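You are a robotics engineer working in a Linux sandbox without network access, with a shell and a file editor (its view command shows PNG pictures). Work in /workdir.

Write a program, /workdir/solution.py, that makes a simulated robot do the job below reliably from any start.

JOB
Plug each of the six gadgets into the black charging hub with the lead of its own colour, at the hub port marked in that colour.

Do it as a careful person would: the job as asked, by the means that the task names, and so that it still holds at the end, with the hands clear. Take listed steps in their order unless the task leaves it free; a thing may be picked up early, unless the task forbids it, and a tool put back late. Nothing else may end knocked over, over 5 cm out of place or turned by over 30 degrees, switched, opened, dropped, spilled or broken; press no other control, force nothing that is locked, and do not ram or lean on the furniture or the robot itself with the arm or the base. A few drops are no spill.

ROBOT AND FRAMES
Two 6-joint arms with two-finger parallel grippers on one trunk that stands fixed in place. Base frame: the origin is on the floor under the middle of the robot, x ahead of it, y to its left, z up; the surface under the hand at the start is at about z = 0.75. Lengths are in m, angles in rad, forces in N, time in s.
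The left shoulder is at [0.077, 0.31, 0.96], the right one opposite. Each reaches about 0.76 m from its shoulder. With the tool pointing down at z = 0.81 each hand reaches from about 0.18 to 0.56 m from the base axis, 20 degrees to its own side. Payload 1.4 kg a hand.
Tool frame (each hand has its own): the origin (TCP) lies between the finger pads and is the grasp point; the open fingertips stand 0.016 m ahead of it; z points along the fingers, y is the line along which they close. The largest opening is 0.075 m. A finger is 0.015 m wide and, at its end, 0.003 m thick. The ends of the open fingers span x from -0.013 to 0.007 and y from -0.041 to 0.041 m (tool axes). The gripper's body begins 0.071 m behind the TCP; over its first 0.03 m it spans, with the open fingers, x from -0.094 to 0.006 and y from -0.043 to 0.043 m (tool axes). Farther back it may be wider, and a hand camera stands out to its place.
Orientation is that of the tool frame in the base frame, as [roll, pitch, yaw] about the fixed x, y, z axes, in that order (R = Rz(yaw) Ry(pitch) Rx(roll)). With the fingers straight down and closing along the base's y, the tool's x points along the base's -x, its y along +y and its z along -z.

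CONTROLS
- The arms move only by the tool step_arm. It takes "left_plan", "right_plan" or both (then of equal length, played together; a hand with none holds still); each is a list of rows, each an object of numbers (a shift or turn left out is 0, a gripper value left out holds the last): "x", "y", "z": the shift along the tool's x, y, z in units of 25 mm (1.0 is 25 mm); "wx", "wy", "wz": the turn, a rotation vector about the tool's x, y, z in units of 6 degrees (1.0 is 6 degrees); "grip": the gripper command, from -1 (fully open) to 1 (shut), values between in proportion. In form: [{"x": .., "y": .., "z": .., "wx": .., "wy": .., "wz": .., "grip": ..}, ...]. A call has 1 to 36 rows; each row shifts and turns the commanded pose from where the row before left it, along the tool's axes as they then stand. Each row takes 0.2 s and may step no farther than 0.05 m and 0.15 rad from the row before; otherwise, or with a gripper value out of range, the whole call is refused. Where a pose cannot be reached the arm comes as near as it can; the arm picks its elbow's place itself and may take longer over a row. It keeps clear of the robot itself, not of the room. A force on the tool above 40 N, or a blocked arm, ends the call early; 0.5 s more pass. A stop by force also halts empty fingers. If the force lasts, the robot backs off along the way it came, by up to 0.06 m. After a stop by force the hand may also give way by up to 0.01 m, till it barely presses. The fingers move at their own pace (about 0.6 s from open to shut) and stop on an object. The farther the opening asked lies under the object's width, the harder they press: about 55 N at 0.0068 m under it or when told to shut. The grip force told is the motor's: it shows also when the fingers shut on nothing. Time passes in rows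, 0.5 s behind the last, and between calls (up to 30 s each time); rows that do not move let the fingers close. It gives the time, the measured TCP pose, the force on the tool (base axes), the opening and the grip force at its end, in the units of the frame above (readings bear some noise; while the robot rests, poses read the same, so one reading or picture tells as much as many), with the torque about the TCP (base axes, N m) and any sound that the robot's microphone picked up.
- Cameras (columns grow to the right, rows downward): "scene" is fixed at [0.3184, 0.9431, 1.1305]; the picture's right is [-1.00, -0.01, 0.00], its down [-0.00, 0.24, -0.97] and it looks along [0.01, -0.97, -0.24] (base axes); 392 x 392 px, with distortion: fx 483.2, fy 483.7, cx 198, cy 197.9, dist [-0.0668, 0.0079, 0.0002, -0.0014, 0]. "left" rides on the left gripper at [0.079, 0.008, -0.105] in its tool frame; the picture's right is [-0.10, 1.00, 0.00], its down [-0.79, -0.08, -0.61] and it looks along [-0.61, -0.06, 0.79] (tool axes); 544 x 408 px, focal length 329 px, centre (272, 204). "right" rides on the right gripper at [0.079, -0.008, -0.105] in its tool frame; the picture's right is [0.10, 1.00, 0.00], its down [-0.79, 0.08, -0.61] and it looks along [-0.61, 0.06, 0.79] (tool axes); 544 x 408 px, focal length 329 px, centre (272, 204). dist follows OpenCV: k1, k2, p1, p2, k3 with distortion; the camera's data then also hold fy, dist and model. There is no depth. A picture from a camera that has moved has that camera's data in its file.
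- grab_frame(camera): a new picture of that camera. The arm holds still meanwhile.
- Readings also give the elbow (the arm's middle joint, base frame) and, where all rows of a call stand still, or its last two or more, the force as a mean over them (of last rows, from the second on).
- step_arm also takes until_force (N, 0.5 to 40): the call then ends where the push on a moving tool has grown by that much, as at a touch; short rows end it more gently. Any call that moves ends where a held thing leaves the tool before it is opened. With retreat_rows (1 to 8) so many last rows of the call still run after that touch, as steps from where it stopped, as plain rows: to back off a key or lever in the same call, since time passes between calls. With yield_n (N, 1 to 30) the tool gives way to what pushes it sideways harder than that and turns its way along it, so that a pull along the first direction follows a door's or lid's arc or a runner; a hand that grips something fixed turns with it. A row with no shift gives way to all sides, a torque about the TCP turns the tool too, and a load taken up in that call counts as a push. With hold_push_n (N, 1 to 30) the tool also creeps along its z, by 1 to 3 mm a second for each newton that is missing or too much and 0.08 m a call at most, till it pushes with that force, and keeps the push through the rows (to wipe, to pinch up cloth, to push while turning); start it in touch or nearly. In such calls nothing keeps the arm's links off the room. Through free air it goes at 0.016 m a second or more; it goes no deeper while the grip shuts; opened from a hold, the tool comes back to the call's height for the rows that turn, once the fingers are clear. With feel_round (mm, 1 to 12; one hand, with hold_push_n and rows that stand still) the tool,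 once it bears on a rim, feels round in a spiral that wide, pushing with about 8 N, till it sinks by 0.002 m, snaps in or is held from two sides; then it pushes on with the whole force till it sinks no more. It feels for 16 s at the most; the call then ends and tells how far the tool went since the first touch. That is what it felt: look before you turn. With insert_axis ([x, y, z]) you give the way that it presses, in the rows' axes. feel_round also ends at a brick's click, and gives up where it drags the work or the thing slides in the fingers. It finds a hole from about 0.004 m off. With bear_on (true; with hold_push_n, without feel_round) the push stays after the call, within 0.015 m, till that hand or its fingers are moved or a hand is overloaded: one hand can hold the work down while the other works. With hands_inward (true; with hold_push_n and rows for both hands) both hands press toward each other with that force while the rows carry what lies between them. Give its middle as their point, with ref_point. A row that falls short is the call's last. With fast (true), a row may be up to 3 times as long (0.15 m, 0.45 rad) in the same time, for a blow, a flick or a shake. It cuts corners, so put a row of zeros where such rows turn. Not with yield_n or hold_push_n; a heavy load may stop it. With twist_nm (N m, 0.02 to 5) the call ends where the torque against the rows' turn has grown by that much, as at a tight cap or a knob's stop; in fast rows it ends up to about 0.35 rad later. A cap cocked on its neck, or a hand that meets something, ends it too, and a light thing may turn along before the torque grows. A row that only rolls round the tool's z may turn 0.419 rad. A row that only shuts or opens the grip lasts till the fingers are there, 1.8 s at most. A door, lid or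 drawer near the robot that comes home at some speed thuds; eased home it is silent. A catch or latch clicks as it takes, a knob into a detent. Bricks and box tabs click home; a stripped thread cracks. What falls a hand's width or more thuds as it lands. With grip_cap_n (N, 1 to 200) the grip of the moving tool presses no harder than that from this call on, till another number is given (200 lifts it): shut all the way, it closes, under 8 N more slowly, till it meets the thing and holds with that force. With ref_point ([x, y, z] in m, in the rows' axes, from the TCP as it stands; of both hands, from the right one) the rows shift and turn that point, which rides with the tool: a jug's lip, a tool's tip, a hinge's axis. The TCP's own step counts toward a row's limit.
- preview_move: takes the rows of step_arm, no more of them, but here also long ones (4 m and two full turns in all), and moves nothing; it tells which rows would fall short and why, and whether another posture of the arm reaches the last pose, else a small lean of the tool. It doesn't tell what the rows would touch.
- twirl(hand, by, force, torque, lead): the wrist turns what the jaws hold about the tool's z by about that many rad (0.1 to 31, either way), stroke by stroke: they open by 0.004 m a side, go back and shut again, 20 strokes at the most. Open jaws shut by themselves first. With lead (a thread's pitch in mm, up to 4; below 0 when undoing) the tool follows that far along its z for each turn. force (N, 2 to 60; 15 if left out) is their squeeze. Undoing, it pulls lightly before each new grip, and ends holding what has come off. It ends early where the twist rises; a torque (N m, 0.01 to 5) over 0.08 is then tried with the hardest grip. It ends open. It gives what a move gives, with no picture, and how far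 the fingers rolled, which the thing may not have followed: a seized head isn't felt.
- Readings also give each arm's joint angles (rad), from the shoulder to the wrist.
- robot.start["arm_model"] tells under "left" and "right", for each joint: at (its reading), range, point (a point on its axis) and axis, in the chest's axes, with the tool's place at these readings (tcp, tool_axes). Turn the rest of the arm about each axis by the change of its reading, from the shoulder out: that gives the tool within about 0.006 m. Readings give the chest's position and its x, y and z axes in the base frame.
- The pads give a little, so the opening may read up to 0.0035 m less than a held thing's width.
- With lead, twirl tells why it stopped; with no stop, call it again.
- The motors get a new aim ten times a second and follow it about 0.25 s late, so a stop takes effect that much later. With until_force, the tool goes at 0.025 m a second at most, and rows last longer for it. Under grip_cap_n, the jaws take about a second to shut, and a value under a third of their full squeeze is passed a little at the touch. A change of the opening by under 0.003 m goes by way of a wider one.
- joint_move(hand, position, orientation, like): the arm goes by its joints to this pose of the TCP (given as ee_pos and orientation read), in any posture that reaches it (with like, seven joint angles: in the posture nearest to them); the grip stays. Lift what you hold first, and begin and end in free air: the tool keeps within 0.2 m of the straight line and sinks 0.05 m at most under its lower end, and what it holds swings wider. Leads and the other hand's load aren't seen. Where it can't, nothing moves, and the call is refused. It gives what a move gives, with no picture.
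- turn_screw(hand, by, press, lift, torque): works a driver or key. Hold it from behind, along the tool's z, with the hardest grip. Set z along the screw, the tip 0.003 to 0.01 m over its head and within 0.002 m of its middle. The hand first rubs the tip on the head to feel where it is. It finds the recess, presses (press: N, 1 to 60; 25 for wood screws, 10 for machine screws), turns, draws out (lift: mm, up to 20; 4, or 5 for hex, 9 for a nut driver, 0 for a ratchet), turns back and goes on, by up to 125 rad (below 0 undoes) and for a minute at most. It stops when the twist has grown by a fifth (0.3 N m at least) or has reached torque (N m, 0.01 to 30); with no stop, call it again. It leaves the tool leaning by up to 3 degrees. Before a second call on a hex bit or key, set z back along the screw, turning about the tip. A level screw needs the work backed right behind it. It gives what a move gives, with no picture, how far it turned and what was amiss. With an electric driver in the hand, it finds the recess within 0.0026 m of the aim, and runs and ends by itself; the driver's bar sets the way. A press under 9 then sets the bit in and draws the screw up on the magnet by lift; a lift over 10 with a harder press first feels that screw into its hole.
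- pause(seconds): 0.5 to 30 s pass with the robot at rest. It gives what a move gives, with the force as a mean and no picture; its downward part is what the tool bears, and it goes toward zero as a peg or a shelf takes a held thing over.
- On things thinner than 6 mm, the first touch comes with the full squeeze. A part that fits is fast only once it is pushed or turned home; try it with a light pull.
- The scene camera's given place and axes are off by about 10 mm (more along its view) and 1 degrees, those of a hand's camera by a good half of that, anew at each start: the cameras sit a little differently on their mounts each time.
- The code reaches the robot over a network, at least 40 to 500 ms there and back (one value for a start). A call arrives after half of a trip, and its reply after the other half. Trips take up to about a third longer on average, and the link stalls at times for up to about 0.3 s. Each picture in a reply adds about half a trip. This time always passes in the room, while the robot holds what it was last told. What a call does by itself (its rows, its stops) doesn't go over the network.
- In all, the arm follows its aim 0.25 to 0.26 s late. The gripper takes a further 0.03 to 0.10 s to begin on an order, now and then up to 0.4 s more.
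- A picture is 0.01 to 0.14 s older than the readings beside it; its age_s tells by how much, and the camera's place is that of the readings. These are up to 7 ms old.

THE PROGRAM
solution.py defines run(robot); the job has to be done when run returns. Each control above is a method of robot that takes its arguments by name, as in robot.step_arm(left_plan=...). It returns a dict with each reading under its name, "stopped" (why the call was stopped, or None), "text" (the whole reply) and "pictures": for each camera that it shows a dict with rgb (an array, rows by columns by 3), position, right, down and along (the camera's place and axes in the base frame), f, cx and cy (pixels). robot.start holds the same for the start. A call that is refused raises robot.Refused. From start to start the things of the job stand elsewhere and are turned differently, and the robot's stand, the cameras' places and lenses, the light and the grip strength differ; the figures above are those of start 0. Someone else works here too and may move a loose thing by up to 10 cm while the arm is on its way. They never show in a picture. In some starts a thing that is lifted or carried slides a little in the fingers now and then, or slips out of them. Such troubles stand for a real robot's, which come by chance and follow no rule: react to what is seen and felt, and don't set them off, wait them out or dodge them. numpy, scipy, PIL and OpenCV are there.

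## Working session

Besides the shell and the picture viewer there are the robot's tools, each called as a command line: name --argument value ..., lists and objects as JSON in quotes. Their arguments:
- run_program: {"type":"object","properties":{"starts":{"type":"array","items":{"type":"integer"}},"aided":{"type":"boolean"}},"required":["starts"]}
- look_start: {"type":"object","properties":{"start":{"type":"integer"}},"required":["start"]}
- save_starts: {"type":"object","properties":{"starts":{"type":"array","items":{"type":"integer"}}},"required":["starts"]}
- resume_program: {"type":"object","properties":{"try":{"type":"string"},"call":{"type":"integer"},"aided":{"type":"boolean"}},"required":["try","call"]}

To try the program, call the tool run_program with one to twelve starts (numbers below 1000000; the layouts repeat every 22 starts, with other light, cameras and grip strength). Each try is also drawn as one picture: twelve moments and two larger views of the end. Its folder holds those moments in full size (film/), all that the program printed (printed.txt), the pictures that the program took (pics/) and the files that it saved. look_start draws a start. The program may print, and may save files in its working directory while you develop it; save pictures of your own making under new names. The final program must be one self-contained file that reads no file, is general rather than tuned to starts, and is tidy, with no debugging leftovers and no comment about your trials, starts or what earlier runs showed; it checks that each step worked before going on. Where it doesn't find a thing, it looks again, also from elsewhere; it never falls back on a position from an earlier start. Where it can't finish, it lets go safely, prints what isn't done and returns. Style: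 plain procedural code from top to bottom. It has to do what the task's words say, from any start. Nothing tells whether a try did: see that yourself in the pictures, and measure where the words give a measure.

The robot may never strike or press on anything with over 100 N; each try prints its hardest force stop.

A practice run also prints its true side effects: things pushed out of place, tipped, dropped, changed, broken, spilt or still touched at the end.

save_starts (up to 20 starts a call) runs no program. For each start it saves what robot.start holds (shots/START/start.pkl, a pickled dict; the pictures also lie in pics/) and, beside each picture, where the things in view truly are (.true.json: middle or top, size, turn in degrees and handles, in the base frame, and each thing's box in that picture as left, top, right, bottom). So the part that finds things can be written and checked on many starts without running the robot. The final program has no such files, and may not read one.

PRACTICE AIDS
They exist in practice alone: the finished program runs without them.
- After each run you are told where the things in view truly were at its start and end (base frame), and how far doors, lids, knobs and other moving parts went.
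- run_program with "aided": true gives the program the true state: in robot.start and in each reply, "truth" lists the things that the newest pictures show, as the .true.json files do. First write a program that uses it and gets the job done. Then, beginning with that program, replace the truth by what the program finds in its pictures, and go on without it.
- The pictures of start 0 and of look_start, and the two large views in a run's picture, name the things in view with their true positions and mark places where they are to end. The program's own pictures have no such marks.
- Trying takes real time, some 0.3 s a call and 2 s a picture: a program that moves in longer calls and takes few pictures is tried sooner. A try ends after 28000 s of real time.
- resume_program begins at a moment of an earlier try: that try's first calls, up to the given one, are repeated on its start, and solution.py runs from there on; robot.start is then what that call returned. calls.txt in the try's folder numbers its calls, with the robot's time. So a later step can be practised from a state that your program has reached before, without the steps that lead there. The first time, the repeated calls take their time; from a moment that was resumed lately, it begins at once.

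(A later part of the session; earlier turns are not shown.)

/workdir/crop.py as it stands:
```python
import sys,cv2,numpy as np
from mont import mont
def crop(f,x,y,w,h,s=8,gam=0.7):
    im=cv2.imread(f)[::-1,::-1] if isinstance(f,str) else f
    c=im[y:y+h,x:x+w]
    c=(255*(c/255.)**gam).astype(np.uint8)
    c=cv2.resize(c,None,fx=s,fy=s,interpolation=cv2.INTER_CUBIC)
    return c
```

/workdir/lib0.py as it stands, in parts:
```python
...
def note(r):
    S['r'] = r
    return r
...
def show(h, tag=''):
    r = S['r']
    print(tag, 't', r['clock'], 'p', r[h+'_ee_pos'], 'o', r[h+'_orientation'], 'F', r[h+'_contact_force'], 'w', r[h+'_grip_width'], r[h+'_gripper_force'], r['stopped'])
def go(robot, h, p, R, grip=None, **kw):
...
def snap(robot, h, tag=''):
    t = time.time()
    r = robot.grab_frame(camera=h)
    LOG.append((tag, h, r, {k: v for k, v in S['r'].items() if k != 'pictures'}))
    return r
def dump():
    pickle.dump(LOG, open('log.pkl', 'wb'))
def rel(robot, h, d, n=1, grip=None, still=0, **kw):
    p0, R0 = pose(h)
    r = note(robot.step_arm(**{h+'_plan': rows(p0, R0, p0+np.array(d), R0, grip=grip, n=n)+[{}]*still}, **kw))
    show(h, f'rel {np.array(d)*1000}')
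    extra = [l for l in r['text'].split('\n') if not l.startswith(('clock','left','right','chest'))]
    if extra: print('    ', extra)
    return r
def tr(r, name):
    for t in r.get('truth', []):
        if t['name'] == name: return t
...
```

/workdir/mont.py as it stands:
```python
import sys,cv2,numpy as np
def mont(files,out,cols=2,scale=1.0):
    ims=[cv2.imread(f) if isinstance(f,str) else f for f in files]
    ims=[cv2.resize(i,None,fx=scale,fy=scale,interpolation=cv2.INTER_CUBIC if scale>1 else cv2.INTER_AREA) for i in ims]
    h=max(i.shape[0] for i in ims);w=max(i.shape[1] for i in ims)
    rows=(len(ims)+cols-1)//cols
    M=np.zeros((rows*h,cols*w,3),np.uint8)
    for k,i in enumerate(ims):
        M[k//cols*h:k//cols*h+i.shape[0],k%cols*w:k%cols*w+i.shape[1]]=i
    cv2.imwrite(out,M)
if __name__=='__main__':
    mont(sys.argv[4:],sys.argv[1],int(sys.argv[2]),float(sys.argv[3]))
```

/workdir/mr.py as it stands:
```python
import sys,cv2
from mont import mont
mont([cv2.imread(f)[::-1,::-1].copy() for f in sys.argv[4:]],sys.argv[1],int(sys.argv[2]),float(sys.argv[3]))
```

run_program --starts '[0]' --aided true

```text
start 0: the program ran to its end; ended at 20 s after 18 calls; force stops 0; side effects: cb blue lead a is still touched; picture: runs/006_start0/film.png
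truly, at the start (base frame, m): blue lead middle [0.338, -0.072, 0.766]; blue usb plug middle [0.452, -0.096, 0.768], turned -89.0 degrees; blue small plug middle [0.452, -0.046, 0.768], turned -89.0 degrees; red lead middle [0.34, -0.293, 0.766]; red usb plug middle [0.454, -0.316, 0.768], turned -89.0 degrees; red small plug middle [0.453, -0.266, 0.768], turned -89.0 degrees; green lead middle [0.335, 0.257, 0.766]; green usb plug middle [0.449, 0.234, 0.768], turned -89.0 degrees; green small plug middle [0.449, 0.284, 0.768], turned -89.0 degrees; yellow lead middle [0.337, 0.037, 0.766]; yellow usb plug middle [0.451, 0.064, 0.768], turned -89.0 degrees; yellow small plug middle [0.45, 0.014, 0.768], turned -89.0 degrees; purple lead middle [0.335, 0.147, 0.766]; purple usb plug middle [0.45, 0.174, 0.768], turned -89.0 degrees; purple small plug middle [0.45, 0.124, 0.768], turned -89.0 degrees; white lead middle [0.339, -0.183, 0.766]
truly, at the end (base frame, m): blue lead middle [0.337, -0.072, 0.773]; blue usb plug middle [0.449, -0.097, 0.797], turned -90.0 degrees; blue small plug middle [0.452, -0.046, 0.768], turned -89.0 degrees; red lead middle [0.34, -0.293, 0.766]; red usb plug middle [0.454, -0.316, 0.768], turned -89.0 degrees; green lead middle [0.335, 0.257, 0.766]; green usb plug middle [0.449, 0.234, 0.768], turned -89.0 degrees; green small plug middle [0.449, 0.284, 0.768], turned -89.0 degrees; yellow lead middle [0.337, 0.037, 0.766]; yellow usb plug middle [0.451, 0.064, 0.768], turned -89.0 degrees; yellow small plug middle [0.45, 0.014, 0.768], turned -89.0 degrees; purple lead middle [0.335, 0.147, 0.766]; purple usb plug middle [0.45, 0.174, 0.768], turned -89.0 degrees; purple small plug middle [0.45, 0.124, 0.768], turned -89.0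 degrees; white lead middle [0.339, -0.183, 0.766]; white usb plug middle [0.453, -0.156, 0.768], turned -89.0 degrees
go [ 0.4  -0.1   0.92] 1.10s t 1.8 p [0.4036, -0.1017, 0.9208] o [3.133, 0.524, 3.135] F [1.4, 1.1, 1.5] w 0.075 0.0 None
go [0.44 0.2  0.92] 2.27s t 5.5 p [0.4389, 0.1997, 0.9194] o [-3.14, 0.695, 1.578] F [-2.0, -0.8, -0.2] w 0.075 0.0 None
go [0.46 0.03 0.81] 1.68s t 7.6 p [0.4595, 0.0312, 0.8141] o [-3.136, 0.705, 1.567] F [-1.9, 1.1, -1.2] w 0.075 0.1 None
go [ 0.438 -0.091  0.815] 0.88s t 9.1 p [0.4366, -0.0911, 0.8173] o [3.091, 0.531, 3.114] F [-0.3, -0.1, 0.7] w 0.035 0.0 None
     truth {'centre': [0.452, -0.096, 0.768], 'yaw': -89.0, 'tilt': 90, 'foot_top_z': [0.764, 0.773]}
rel [  0.   0. -20.] t 11.2 p [0.4377, -0.0907, 0.7983] o [3.093, 0.53, 3.114] F [0.2, 0.8, 1.0] w 0.035 0.0 None
     truth {'centre': [0.452, -0.096, 0.768], 'yaw': -89.0, 'tilt': 90, 'foot_top_z': [0.764, 0.773]}
rel [  0.   0. -20.] t 14.8 p [0.4376, -0.0894, 0.7851] o [3.091, 0.533, 3.115] F [0.7, 0.0, -0.3] w 0.035 0.1 stopped in row 10 (right hand): the force on the tool changed by as much as was asked; the commanded pose now lies on the row's line, as far along as the tool got
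     ["stopped in row 10 (right hand): the force on the tool changed by as much as was asked; the commanded pose now lies on the row's line, as far along as the tool got"]
     truth {'centre': [0.452, -0.096, 0.768], 'yaw': -89.0, 'tilt': 90, 'foot_top_z': [0.764, 0.773]}
rel [0 0 0] t 16.5 p [0.4373, -0.0894, 0.7852] o [3.091, 0.53, 3.114] F [-0.1, 0.4, 1.2] w 0.0147 55.2 None
     truth {'centre': [0.452, -0.096, 0.769], 'yaw': -90.0, 'tilt': 90, 'foot_top_z': [0.764, 0.773]}
rel [ 0.  0. 35.] t 18.8 p [0.4351, -0.0918, 0.8146] o [3.099, 0.517, 3.117] F [-0.7, 0.7, -1.4] w 0.0147 55.3 None
     truth {'centre': [0.449, -0.097, 0.797], 'yaw': -90.0, 'tilt': 89, 'foot_top_z': [0.792, 0.802]}
```

```bash
cd /workdir; D=$(ls -d runs/* | tail -1); python3 mr.py v/a.png 2 1.5 $(ls $D/pics/*.png | tail -6)
```

```text
(no output)
```

View /workdir/v/a.png

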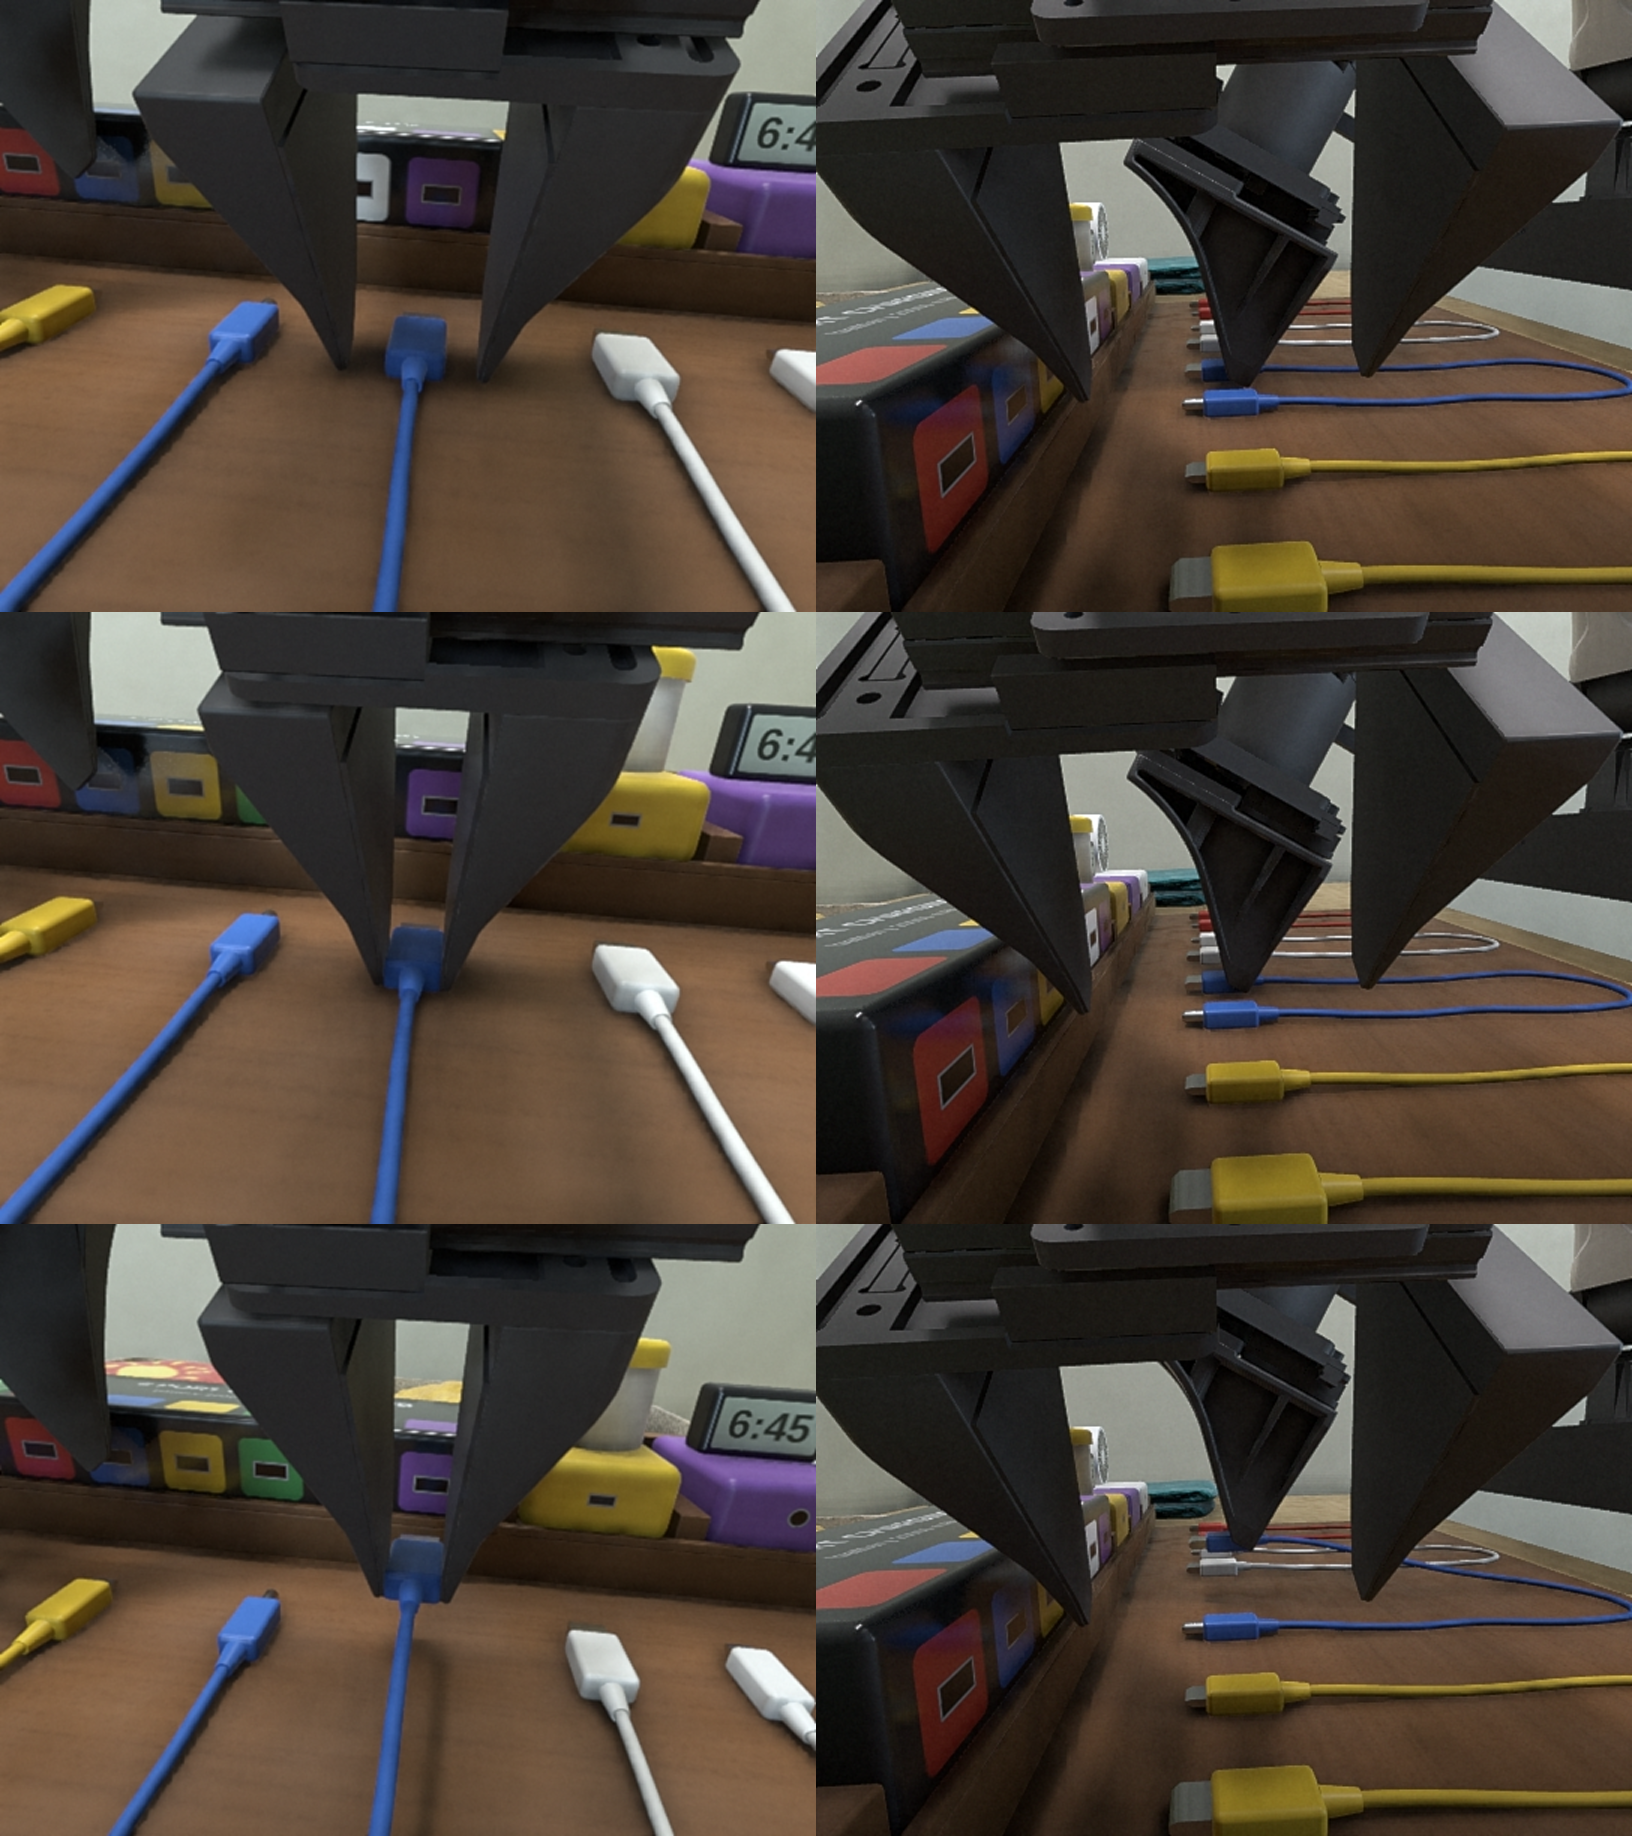

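```bash
cd /workdir; cat >> lib0.py <<'E'
def tp(robot,name,cams=('right',)):
    t=None
    for c in cams: t=tr(snap(robot,c),name) or t
    print('     truth',t and {k:t.get(k) for k in ('centre','yaw','tilt','foot_top_z')})
    return t and np.array(t['centre'])
def servo(robot,h,name,goal,n=4):
    for k in range(n):
        e=np.array(goal)-tp(robot,name,(h,))
        if np.abs(e).max()<0.0008: break
        rel(robot,h,e,n=max(2,int(np.linalg.norm(e)/0.01)))
E
cat lib0.py > solution.py; cat >> solution.py <<'E'
def run(robot):
    note(robot.step_arm(right_plan=[{}]))
    h='right'; N='blue usb plug'
    rel(robot,'left',[0.02,0,0.02],n=3)
    servo(robot,h,N,[0.486,-0.0986,0.802])
    tp(robot,N,('right','left'))
    for k in range(8):
        r=rel(robot,h,[0.003,0,0],n=2,still=2)
        tp(robot,N,('right','left'))
    dump()
E
```

```text
(no output)
```

resume_program --try "006_start0" --call 18 --aided true

```text
start 0: the program ran to its end; ended at 44 s after 35 calls; force stops 0; side effects: cb blue lead a is still touched; cb hub is still touched; picture: runs/007_start0/film.png
truly, at the start (base frame, m): blue lead middle [0.338, -0.072, 0.766]; blue usb plug middle [0.452, -0.096, 0.768], turned -89.0 degrees; blue small plug middle [0.452, -0.046, 0.768], turned -89.0 degrees; red lead middle [0.34, -0.293, 0.766]; red usb plug middle [0.454, -0.316, 0.768], turned -89.0 degrees; red small plug middle [0.453, -0.266, 0.768], turned -89.0 degrees; green lead middle [0.335, 0.257, 0.766]; green usb plug middle [0.449, 0.234, 0.768], turned -89.0 degrees; green small plug middle [0.449, 0.284, 0.768], turned -89.0 degrees; yellow lead middle [0.337, 0.037, 0.766]; yellow usb plug middle [0.451, 0.064, 0.768], turned -89.0 degrees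; yellow small plug middle [0.45, 0.014, 0.768], turned -89.0 degrees; purple lead middle [0.335, 0.147, 0.766]; purple usb plug middle [0.45, 0.174, 0.768], turned -89.0 degrees; purple small plug middle [0.45, 0.124, 0.768], turned -89.0 degrees; white lead middle [0.339, -0.183, 0.766]
truly, at the end (base frame, m): blue lead middle [0.367, -0.091, 0.775]; blue usb plug middle [0.497, -0.099, 0.802], turned -89.0 degrees; blue small plug middle [0.456, -0.044, 0.768], turned -92.0 degrees; red lead middle [0.34, -0.293, 0.766]; red usb plug middle [0.454, -0.316, 0.768], turned -89.0 degrees; red small plug middle [0.453, -0.266, 0.768], turned -89.0 degrees; green lead middle [0.335, 0.257, 0.766]; green usb plug middle [0.449, 0.234, 0.768], turned -89.0 degrees; green small plug middle [0.449, 0.284, 0.768], turned -89.0 degrees; yellow lead middle [0.337, 0.037, 0.766]; yellow usb plug middle [0.451, 0.064, 0.768], turned -89.0 degrees; yellow small plug middle [0.45, 0.014, 0.768], turned -89.0 degrees; purple lead middle [0.335, 0.147, 0.766]; purple usb plug middle [0.45, 0.174, 0.768], turned -89.0 degrees; purple small plug middle [0.45, 0.124, 0.768], turned -89.0 degrees; white lead middle [0.339, -0.183, 0.766]
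top_z': [0.792, 0.802]}
rel [37.  -1.6  5. ] t 23.2 p [0.4728, -0.0913, 0.8259] o [3.092, 0.529, 3.112] F [-1.9, -0.4, 0.7] w 0.0147 55.6 None
     truth {'centre': [0.487, -0.096, 0.809], 'yaw': -90.0, 'tilt': 90, 'foot_top_z': [0.805, 0.814]}
rel [-1.  -2.6 -7. ] t 24.6 p [0.4734, -0.0933, 0.821] o [3.092, 0.531, 3.112] F [-0.4, 1.5, 0.0] w 0.0147 54.7 None
     truth {'centre': [0.487, -0.098, 0.803], 'yaw': -90.0, 'tilt': 90, 'foot_top_z': [0.799, 0.808]}
rel [-1.  -0.6 -1. ] t 26.1 p [0.4718, -0.0939, 0.8187] o [3.094, 0.529, 3.112] F [1.2, -0.1, -0.9] w 0.0147 55.4 None
     truth {'centre': [0.486, -0.098, 0.802], 'yaw': -90.0, 'tilt': 90, 'foot_top_z': [0.797, 0.807]}
     truth {'centre': [0.486, -0.099, 0.802], 'yaw': -90.0, 'tilt': 90, 'foot_top_z': [0.797, 0.807]}
rel [3. 0. 0.] t 28.5 p [0.4728, -0.0957, 0.8179] o [3.096, 0.525, 3.112] F [-0.6, 0.3, 1.2] w 0.0147 55.2 None
     truth {'centre': [0.487, -0.1, 0.801], 'yaw': -90.0, 'tilt': 90, 'foot_top_z': [0.796, 0.806]}
rel [3. 0. 0.] t 30.6 p [0.4762, -0.0942, 0.8175] o [3.095, 0.529, 3.112] F [-0.2, -0.4, -0.1] w 0.0147 54.8 None
     truth {'centre': [0.49, -0.099, 0.801], 'yaw': -90.0, 'tilt': 90, 'foot_top_z': [0.796, 0.805]}
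rel [3. 0. 0.] t 32.8 p [0.4795, -0.0946, 0.8178] o [3.095, 0.531, 3.11] F [-1.8, 0.5, -0.1] w 0.0147 55.3 None
     truth {'centre': [0.493, -0.099, 0.801], 'yaw': -90.0, 'tilt': 90, 'foot_top_z': [0.796, 0.806]}
rel [3. 0. 0.] t 34.9 p [0.481, -0.0951, 0.818] o [3.093, 0.525, 3.115] F [-2.4, -1.2, 0.9] w 0.0147 55.1 None
     truth {'centre': [0.494, -0.099, 0.801], 'yaw': -89.0, 'tilt': 89, 'foot_top_z': [0.796, 0.806]}
rel [3. 0. 0.] t 37.0 p [0.4818, -0.0952, 0.8181] o [3.097, 0.517, 3.119] F [-2.8, -0.1, 1.7] w 0.0147 55.0 None
     truth {'centre': [0.495, -0.099, 0.801], 'yaw': -89.0, 'tilt': 89, 'foot_top_z': [0.796, 0.806]}
rel [3. 0. 0.] t 39.1 p [0.4826, -0.0951, 0.8183] o [3.101, 0.51, 3.121] F [-2.5, -0.7, 1.1] w 0.0147 55.0 None
     truth {'centre': [0.496, -0.099, 0.802], 'yaw': -89.0, 'tilt': 88, 'foot_top_z': [0.796, 0.807]}
rel [3. 0. 0.] t 41.2 p [0.4831, -0.0953, 0.8185] o [3.105, 0.499, 3.126] F [-2.5, -0.5, 1.9] w 0.0147 55.3 None
     truth {'centre': [0.496, -0.099, 0.802], 'yaw': -89.0, 'tilt': 88, 'foot_top_z': [0.796, 0.807]}
rel [3. 0. 0.] t 43.3 p [0.4839, -0.0955, 0.8185] o [3.103, 0.496, 3.128] F [-4.6, -1.3, 4.0] w 0.0147 54.4 None
     truth {'centre': [0.497, -0.099, 0.802], 'yaw': -89.0, 'tilt': 88, 'foot_top_z': [0.796, 0.807]}
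```

```bash
cd /workdir; D=$(ls -d runs/* | tail -1); cat > mc.py <<'E'
import sys
from crop import *
x,y,w,h,s,cols=[float(a) if '.' in a else int(a) for a in sys.argv[1].split(',')]
ims=[]
for f in sys.argv[2:]:
    c=crop(f,x,y,w,h,s).copy(); cv2.putText(c,f.split('/')[-1][:-4],(3,14),0,0.5,(0,255,255),1); ims.append(c)
mont(ims,'v/a.png',cols,1.0)
E
python3 mc.py 170,130,200,150,2,4 $(ls $D/pics/*.png | tail -18)
```

```text
(no output)
```

View /workdir/v/a.png

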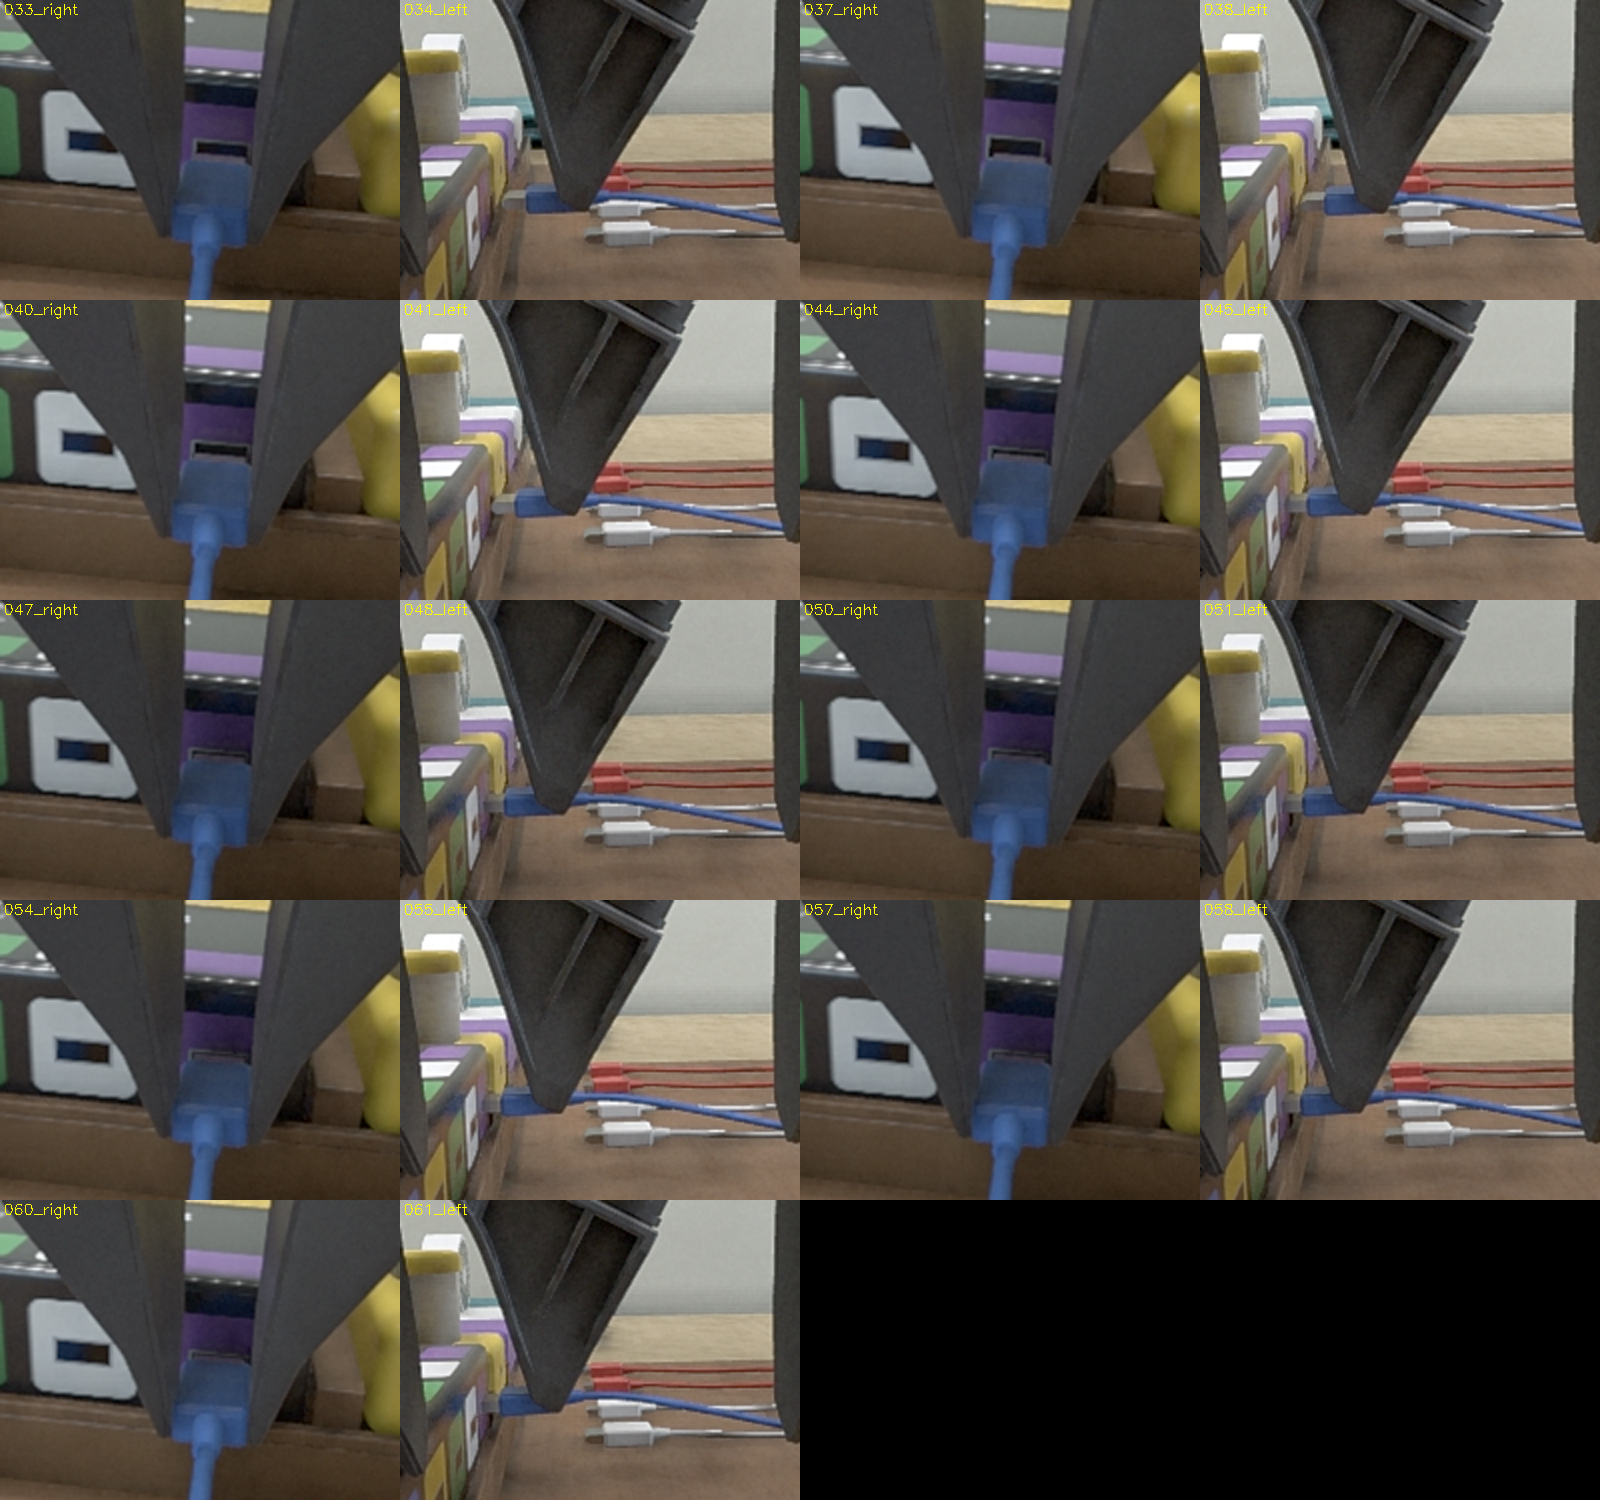

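```bash
cd /workdir; sed -i "s/r\[h+'_gripper_force'\], r\['stopped'\])/r[h+'_gripper_force'], 'M', r[h+'_moment'], 'q', r[h+'_joint angles'], (r['stopped'] or '')[:40])/" lib0.py; cat lib0.py > solution.py; cat >> solution.py <<'E'
def run(robot):
    note(robot.step_arm(right_plan=[{}]))
    h='right'; N='blue usb plug'
    for k in range(6):
        r=rel(robot,h,[0.005,0,0],n=2,still=2)
        t=time.time(); tp(robot,N,('left',)); print(time.time()-t)
    snap(robot,h)
    for k in range(10):
        r=rel(robot,h,[-0.008,0,0],n=2,still=2)
        tp(robot,N,('left',))
    dump()
E
```

```text
(no output)
```

resume_program --try "007_start0" --call 53 --aided true

```text
start 0: the program ran to its end; ended at 74 s after 34 calls; force stops 0; side effects: cb blue lead a is still touched; cb hub is still touched; picture: runs/008_start0/film.png
truly, at the start (base frame, m): blue lead middle [0.338, -0.072, 0.766]; blue usb plug middle [0.452, -0.096, 0.768], turned -89.0 degrees; blue small plug middle [0.452, -0.046, 0.768], turned -89.0 degrees; red lead middle [0.34, -0.293, 0.766]; red usb plug middle [0.454, -0.316, 0.768], turned -89.0 degrees; red small plug middle [0.453, -0.266, 0.768], turned -89.0 degrees; green lead middle [0.335, 0.257, 0.766]; green usb plug middle [0.449, 0.234, 0.768], turned -89.0 degrees; green small plug middle [0.449, 0.284, 0.768], turned -89.0 degrees; yellow lead middle [0.337, 0.037, 0.766]; yellow usb plug middle [0.451, 0.064, 0.768], turned -89.0 degrees; yellow small plug middle [0.45, 0.014, 0.768], turned -89.0 degrees; purple lead middle [0.335, 0.147, 0.766]; purple usb plug middle [0.45, 0.174, 0.768], turned -89.0 degrees; purple small plug middle [0.45, 0.124, 0.768], turned -89.0 degrees; white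 lead middle [0.339, -0.183, 0.766]
truly, at the end (base frame, m): blue lead middle [0.347, -0.088, 0.772]; blue usb plug middle [0.459, -0.102, 0.795], turned -89.0 degrees; blue small plug middle [0.459, -0.043, 0.768], turned -83.0 degrees; red lead middle [0.34, -0.293, 0.766]; red usb plug middle [0.454, -0.316, 0.768], turned -89.0 degrees; red small plug middle [0.453, -0.266, 0.768], turned -89.0 degrees; green lead middle [0.335, 0.257, 0.766]; green usb plug middle [0.449, 0.234, 0.768], turned -89.0 degrees; green small plug middle [0.449, 0.284, 0.768], turned -89.0 degrees; yellow lead middle [0.337, 0.037, 0.766]; yellow usb plug middle [0.451, 0.064, 0.768], turned -89.0 degrees; yellow small plug middle [0.45, 0.014, 0.768], turned -89.0 degrees; purple lead middle [0.335, 0.147, 0.766]; purple usb plug middle [0.45, 0.174, 0.768], turned -89.0 degrees; purple small plug middle [0.45, 0.124, 0.768], turned -89.0 degrees; white lead middle [0.339, -0.183, 0.766]
 o [3.114, 0.44, -3.133] F [-5.4, -1.6, 6.2] w 0.0147 55.5 M [-0.02, -0.09, 0.0] q [0.466, 0.681, 0.0, 1.574, 0.475, 1.735, 0.417] 
     truth {'centre': [0.498, -0.099, 0.803], 'yaw': -88.0, 'tilt': 85, 'foot_top_z': [0.796, 0.81]}
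rel [-8.  0.  0.] t 61.4 p [0.4864, -0.0955, 0.819] o [3.108, 0.47, -3.141] F [-4.5, 0.7, 5.8] w 0.0147 55.4 M [-0.02, -0.06, -0.04] q [0.471, 0.66, 0.0, 1.621, 0.421, 1.747, 0.424] 
     truth {'centre': [0.498, -0.099, 0.802], 'yaw': -88.0, 'tilt': 86, 'foot_top_z': [0.796, 0.808]}
rel [-8.  0.  0.] t 63.2 p [0.4856, -0.0949, 0.8186] o [3.098, 0.492, 3.131] F [-1.7, -0.6, 3.9] w 0.0147 55.0 M [0.04, -0.08, -0.01] q [0.475, 0.644, 0.0, 1.66, 0.377, 1.754, 0.431] 
     truth {'centre': [0.498, -0.099, 0.802], 'yaw': -88.0, 'tilt': 88, 'foot_top_z': [0.796, 0.807]}
rel [-8.  0.  0.] t 65.0 p [0.4842, -0.0933, 0.818] o [3.089, 0.517, 3.121] F [-0.8, -0.6, 4.0] w 0.0147 54.8 M [-0.01, -0.06, -0.03] q [0.482, 0.628, 0.0, 1.696, 0.333, 1.763, 0.44] 
     truth {'centre': [0.498, -0.099, 0.801], 'yaw': -89.0, 'tilt': 89, 'foot_top_z': [0.796, 0.806]}
rel [-8.  0.  0.] t 66.8 p [0.483, -0.0925, 0.8178] o [3.079, 0.543, 3.11] F [1.4, 1.1, 0.6] w 0.0147 55.1 M [0.05, -0.01, 0.03] q [0.487, 0.611, 0.0, 1.738, 0.283, 1.773, 0.449] 
     truth {'centre': [0.498, -0.099, 0.801], 'yaw': -89.0, 'tilt': 91, 'foot_top_z': [0.796, 0.806]}
rel [-8.  0.  0.] t 68.7 p [0.4812, -0.0921, 0.8176] o [3.073, 0.559, 3.102] F [2.7, 0.2, -1.2] w 0.0147 55.3 M [0.01, 0.02, -0.01] q [0.492, 0.597, 0.0, 1.768, 0.251, 1.782, 0.456] 
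     truth {'centre': [0.497, -0.098, 0.8], 'yaw': -90.0, 'tilt': 92, 'foot_top_z': [0.795, 0.806]}
rel [-8.  0.  0.] t 70.5 p [0.4664, -0.0935, 0.8145] o [3.086, 0.539, 3.112] F [0.7, 0.9, -0.8] w 0.0147 54.9 M [0.02, -0.03, -0.01] q [0.506, 0.572, 0.0, 1.817, 0.253, 1.785, 0.464] 
     truth {'centre': [0.482, -0.1, 0.797], 'yaw': -89.0, 'tilt': 91, 'foot_top_z': [0.793, 0.802]}
rel [-8.  0.  0.] t 72.3 p [0.4542, -0.0946, 0.8123] o [3.093, 0.524, 3.117] F [0.4, 0.2, -0.3] w 0.0147 55.4 M [0.02, 0.01, -0.03] q [0.517, 0.55, 0.0, 1.855, 0.253, 1.787, 0.473] 
     truth {'centre': [0.469, -0.101, 0.795], 'yaw': -89.0, 'tilt': 90, 'foot_top_z': [0.791, 0.8]}
rel [-8.  0.  0.] t 74.1 p [0.4439, -0.0957, 0.8122] o [3.095, 0.513, 3.121] F [0.2, -0.1, -0.9] w 0.0147 54.5 M [0.04, 0.0, 0.0] q [0.525, 0.527, 0.0, 1.89, 0.253, 1.787, 0.482] 
     truth {'centre': [0.459, -0.102, 0.795], 'yaw': -89.0, 'tilt': 89, 'foot_top_z': [0.79, 0.8]}
```

```bash
cd /workdir; D=$(ls -d runs/* | tail -1); cat $D/printed.txt | head -c 3500; tail -3 runs/007_start0/calls.txt; python3 mc.py 170,130,200,150,2,4 $(ls $D/pics/*.png | tail -17)
```

```text
rel [5. 0. 0.] t 46.4 p [0.4842, -0.0957, 0.8188] o [3.11, 0.48, 3.133] F [-5.5, -1.3, 4.1] w 0.0147 55.1 M [0.01, -0.06, -0.03] q [0.476, 0.649, 0.0, 1.642, 0.405, 1.758, 0.435] 
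     truth {'centre': [0.497, -0.099, 0.802], 'yaw': -89.0, 'tilt': 87, 'foot_top_z': [0.796, 0.808]}
0.7781369686126709
rel [5. 0. 0.] t 48.2 p [0.485, -0.0959, 0.8191] o [3.115, 0.464, 3.14] F [-6.3, -0.2, 5.3] w 0.0147 55.2 M [0.02, -0.07, -0.02] q [0.473, 0.661, 0.0, 1.616, 0.435, 1.752, 0.429] 
     truth {'centre': [0.497, -0.099, 0.802], 'yaw': -88.0, 'tilt': 86, 'foot_top_z': [0.796, 0.809]}
0.7896630764007568
rel [5. 0. 0.] t 50.0 p [0.4864, -0.096, 0.8198] o [3.117, 0.448, -3.138] F [-6.7, -0.4, 3.6] w 0.0147 55.1 M [0.02, -0.05, 0.01] q [0.469, 0.674, 0.0, 1.587, 0.464, 1.745, 0.424] 
     truth {'centre': [0.498, -0.099, 0.803], 'yaw': -88.0, 'tilt': 85, 'foot_top_z': [0.796, 0.809]}
0.8084988594055176
rel [5. 0. 0.] t 51.9 p [0.4872, -0.096, 0.8194] o [3.122, 0.435, -3.135] F [-6.7, -0.8, 4.8] w 0.0147 55.2 M [-0.04, -0.11, -0.01] q [0.468, 0.686, 0.0, 1.564, 0.49, 1.74, 0.421] 
     truth {'centre': [0.498, -0.099, 0.803], 'yaw': -88.0, 'tilt': 84, 'foot_top_z': [0.796, 0.81]}
1.0668437480926514
rel [5. 0. 0.] t 53.8 p [0.4878, -0.0962, 0.8202] o [3.124, 0.417, -3.129] F [-8.0, -0.2, 7.2] w 0.0147 55.2 M [0.01, -0.08, -0.01] q [0.464, 0.7, 0.0, 1.532, 0.522, 1.733, 0.417] 
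     truth {'centre': [0.498, -0.099, 0.803], 'yaw': -88.0, 'tilt': 83, 'foot_top_z': [0.796, 0.811]}
1.6779346466064453
rel [5. 0. 0.] t 55.6 p [0.4884, -0.0961, 0.8205] o [3.127, 0.4, -3.126] F [-9.3, 0.0, 6.5] w 0.0147 55.3 M [0.01, -0.09, -0.03] q [0.461, 0.714, 0.0, 1.503, 0.555, 1.724, 0.412] 
     truth {'centre': [0.498, -0.099, 0.804], 'yaw': -87.0, 'tilt': 82, 'foot_top_z': [0.796, 0.811]}
1.1822125911712646
rel [-8.  0.  0.] t 57.8 p [0.4879, -0.0958, 0.8207] o [3.119, 0.414, -3.128] F [-5.1, 0.3, 6.4] w 0.0147 54.5 M [-0.02, -0.07, -0.01] q [0.463, 0.7, 0.0, 1.531, 0.525, 1.726, 0.414] 
     truth {'centre': [0.498, -0.099, 0.803], 'yaw': -87.0, 'tilt': 83, 'foot_top_z': [0.796, 0.811]}
rel [-8.  0.  0.] t 59.6 p [0.4872, -0.0958, 0.8195] o [3.114, 0.44, -3.133] F [-5.4, -1.6, 6.2] w 0.0147 55.5 M [-0.02, -0.09, 0.0] q [0.466, 0.681, 0.0, 1.574, 0.475, 1.735, 0.417] 
     truth {'centre': [0.498, -0.099, 0.803], 'yaw': -88.0, 'tilt': 85, 'foot_top_z': [0.796, 0.81]}
rel [-8.  0.  0.] t 61.4 p [0.4864, -0.0955, 0.819] o [3.108, 0.47, -3.141] F [-4.5, 0.7, 5.8] w 0.0147 55.4 M [-0.02, -0.06, -0.04] q [0.471, 0.66, 0.0, 1.621, 0.421, 1.747, 0.424] 
     truth {'centre': [0.498, -0.099, 0.802], 'yaw': -88.0, 'tilt': 86, 'foot_top_z': [0.796, 0.808]}
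rel [-8.  0.  0.] t 63.2 p [0.4856, -0.0949, 0.8186] o [3.098, 0.492, 3.131] F [-1.7, -0.6, 3.9] w 0.0147 55.0 M [0.04, -0.08, -0.01] q [0.475, 0.644, 0.0, 1.66, 0.377, 1.754, 0.431] 
     truth {'centre': [0.498, -0.099, 0.802], 'yaw': -88.0, 'tilt': 88, 'foot_top_z': [0.796, 0.807]}
rel [-8.  0.  0.] t 65.0 p [0.4842, -0.0933, 0.818] o [3.089, 0.517, 3.121] F [-0.8, -0.6, 4.0] w 0.0147 54.8 M [-0.01, -0.06, -0.03] q [0.482, 0.628, 0.0, 1.696, 0.333, 1.763, 0.44] 
     truth {'centre': [0.498, -0.099, 0.801], 'yaw': -89.0, 'tilt': 89, 'foot_top_z': [0.796, 0.806]}
rel [-8.  0.  0.] t 66.8 p [0.483, -0.0925, 0.8178] o [3.079, 0.543, 3.11] F [1.4, 1.1, 0.6] w 0.0147 55.1 M [0.05, -0.01, 0.03] q [0.487, 0.611, 0.0, 1.738, 0.283, 1.773, 0.449] 
     truth {'centre': [0.498, -0.099, 0.801], 'yaw': -89.0, 'tilt': 91, 'foot_top_z'51 43.3 s step_arm
52 43.5 s grab_frame
53 43.9 s grab_frame
```

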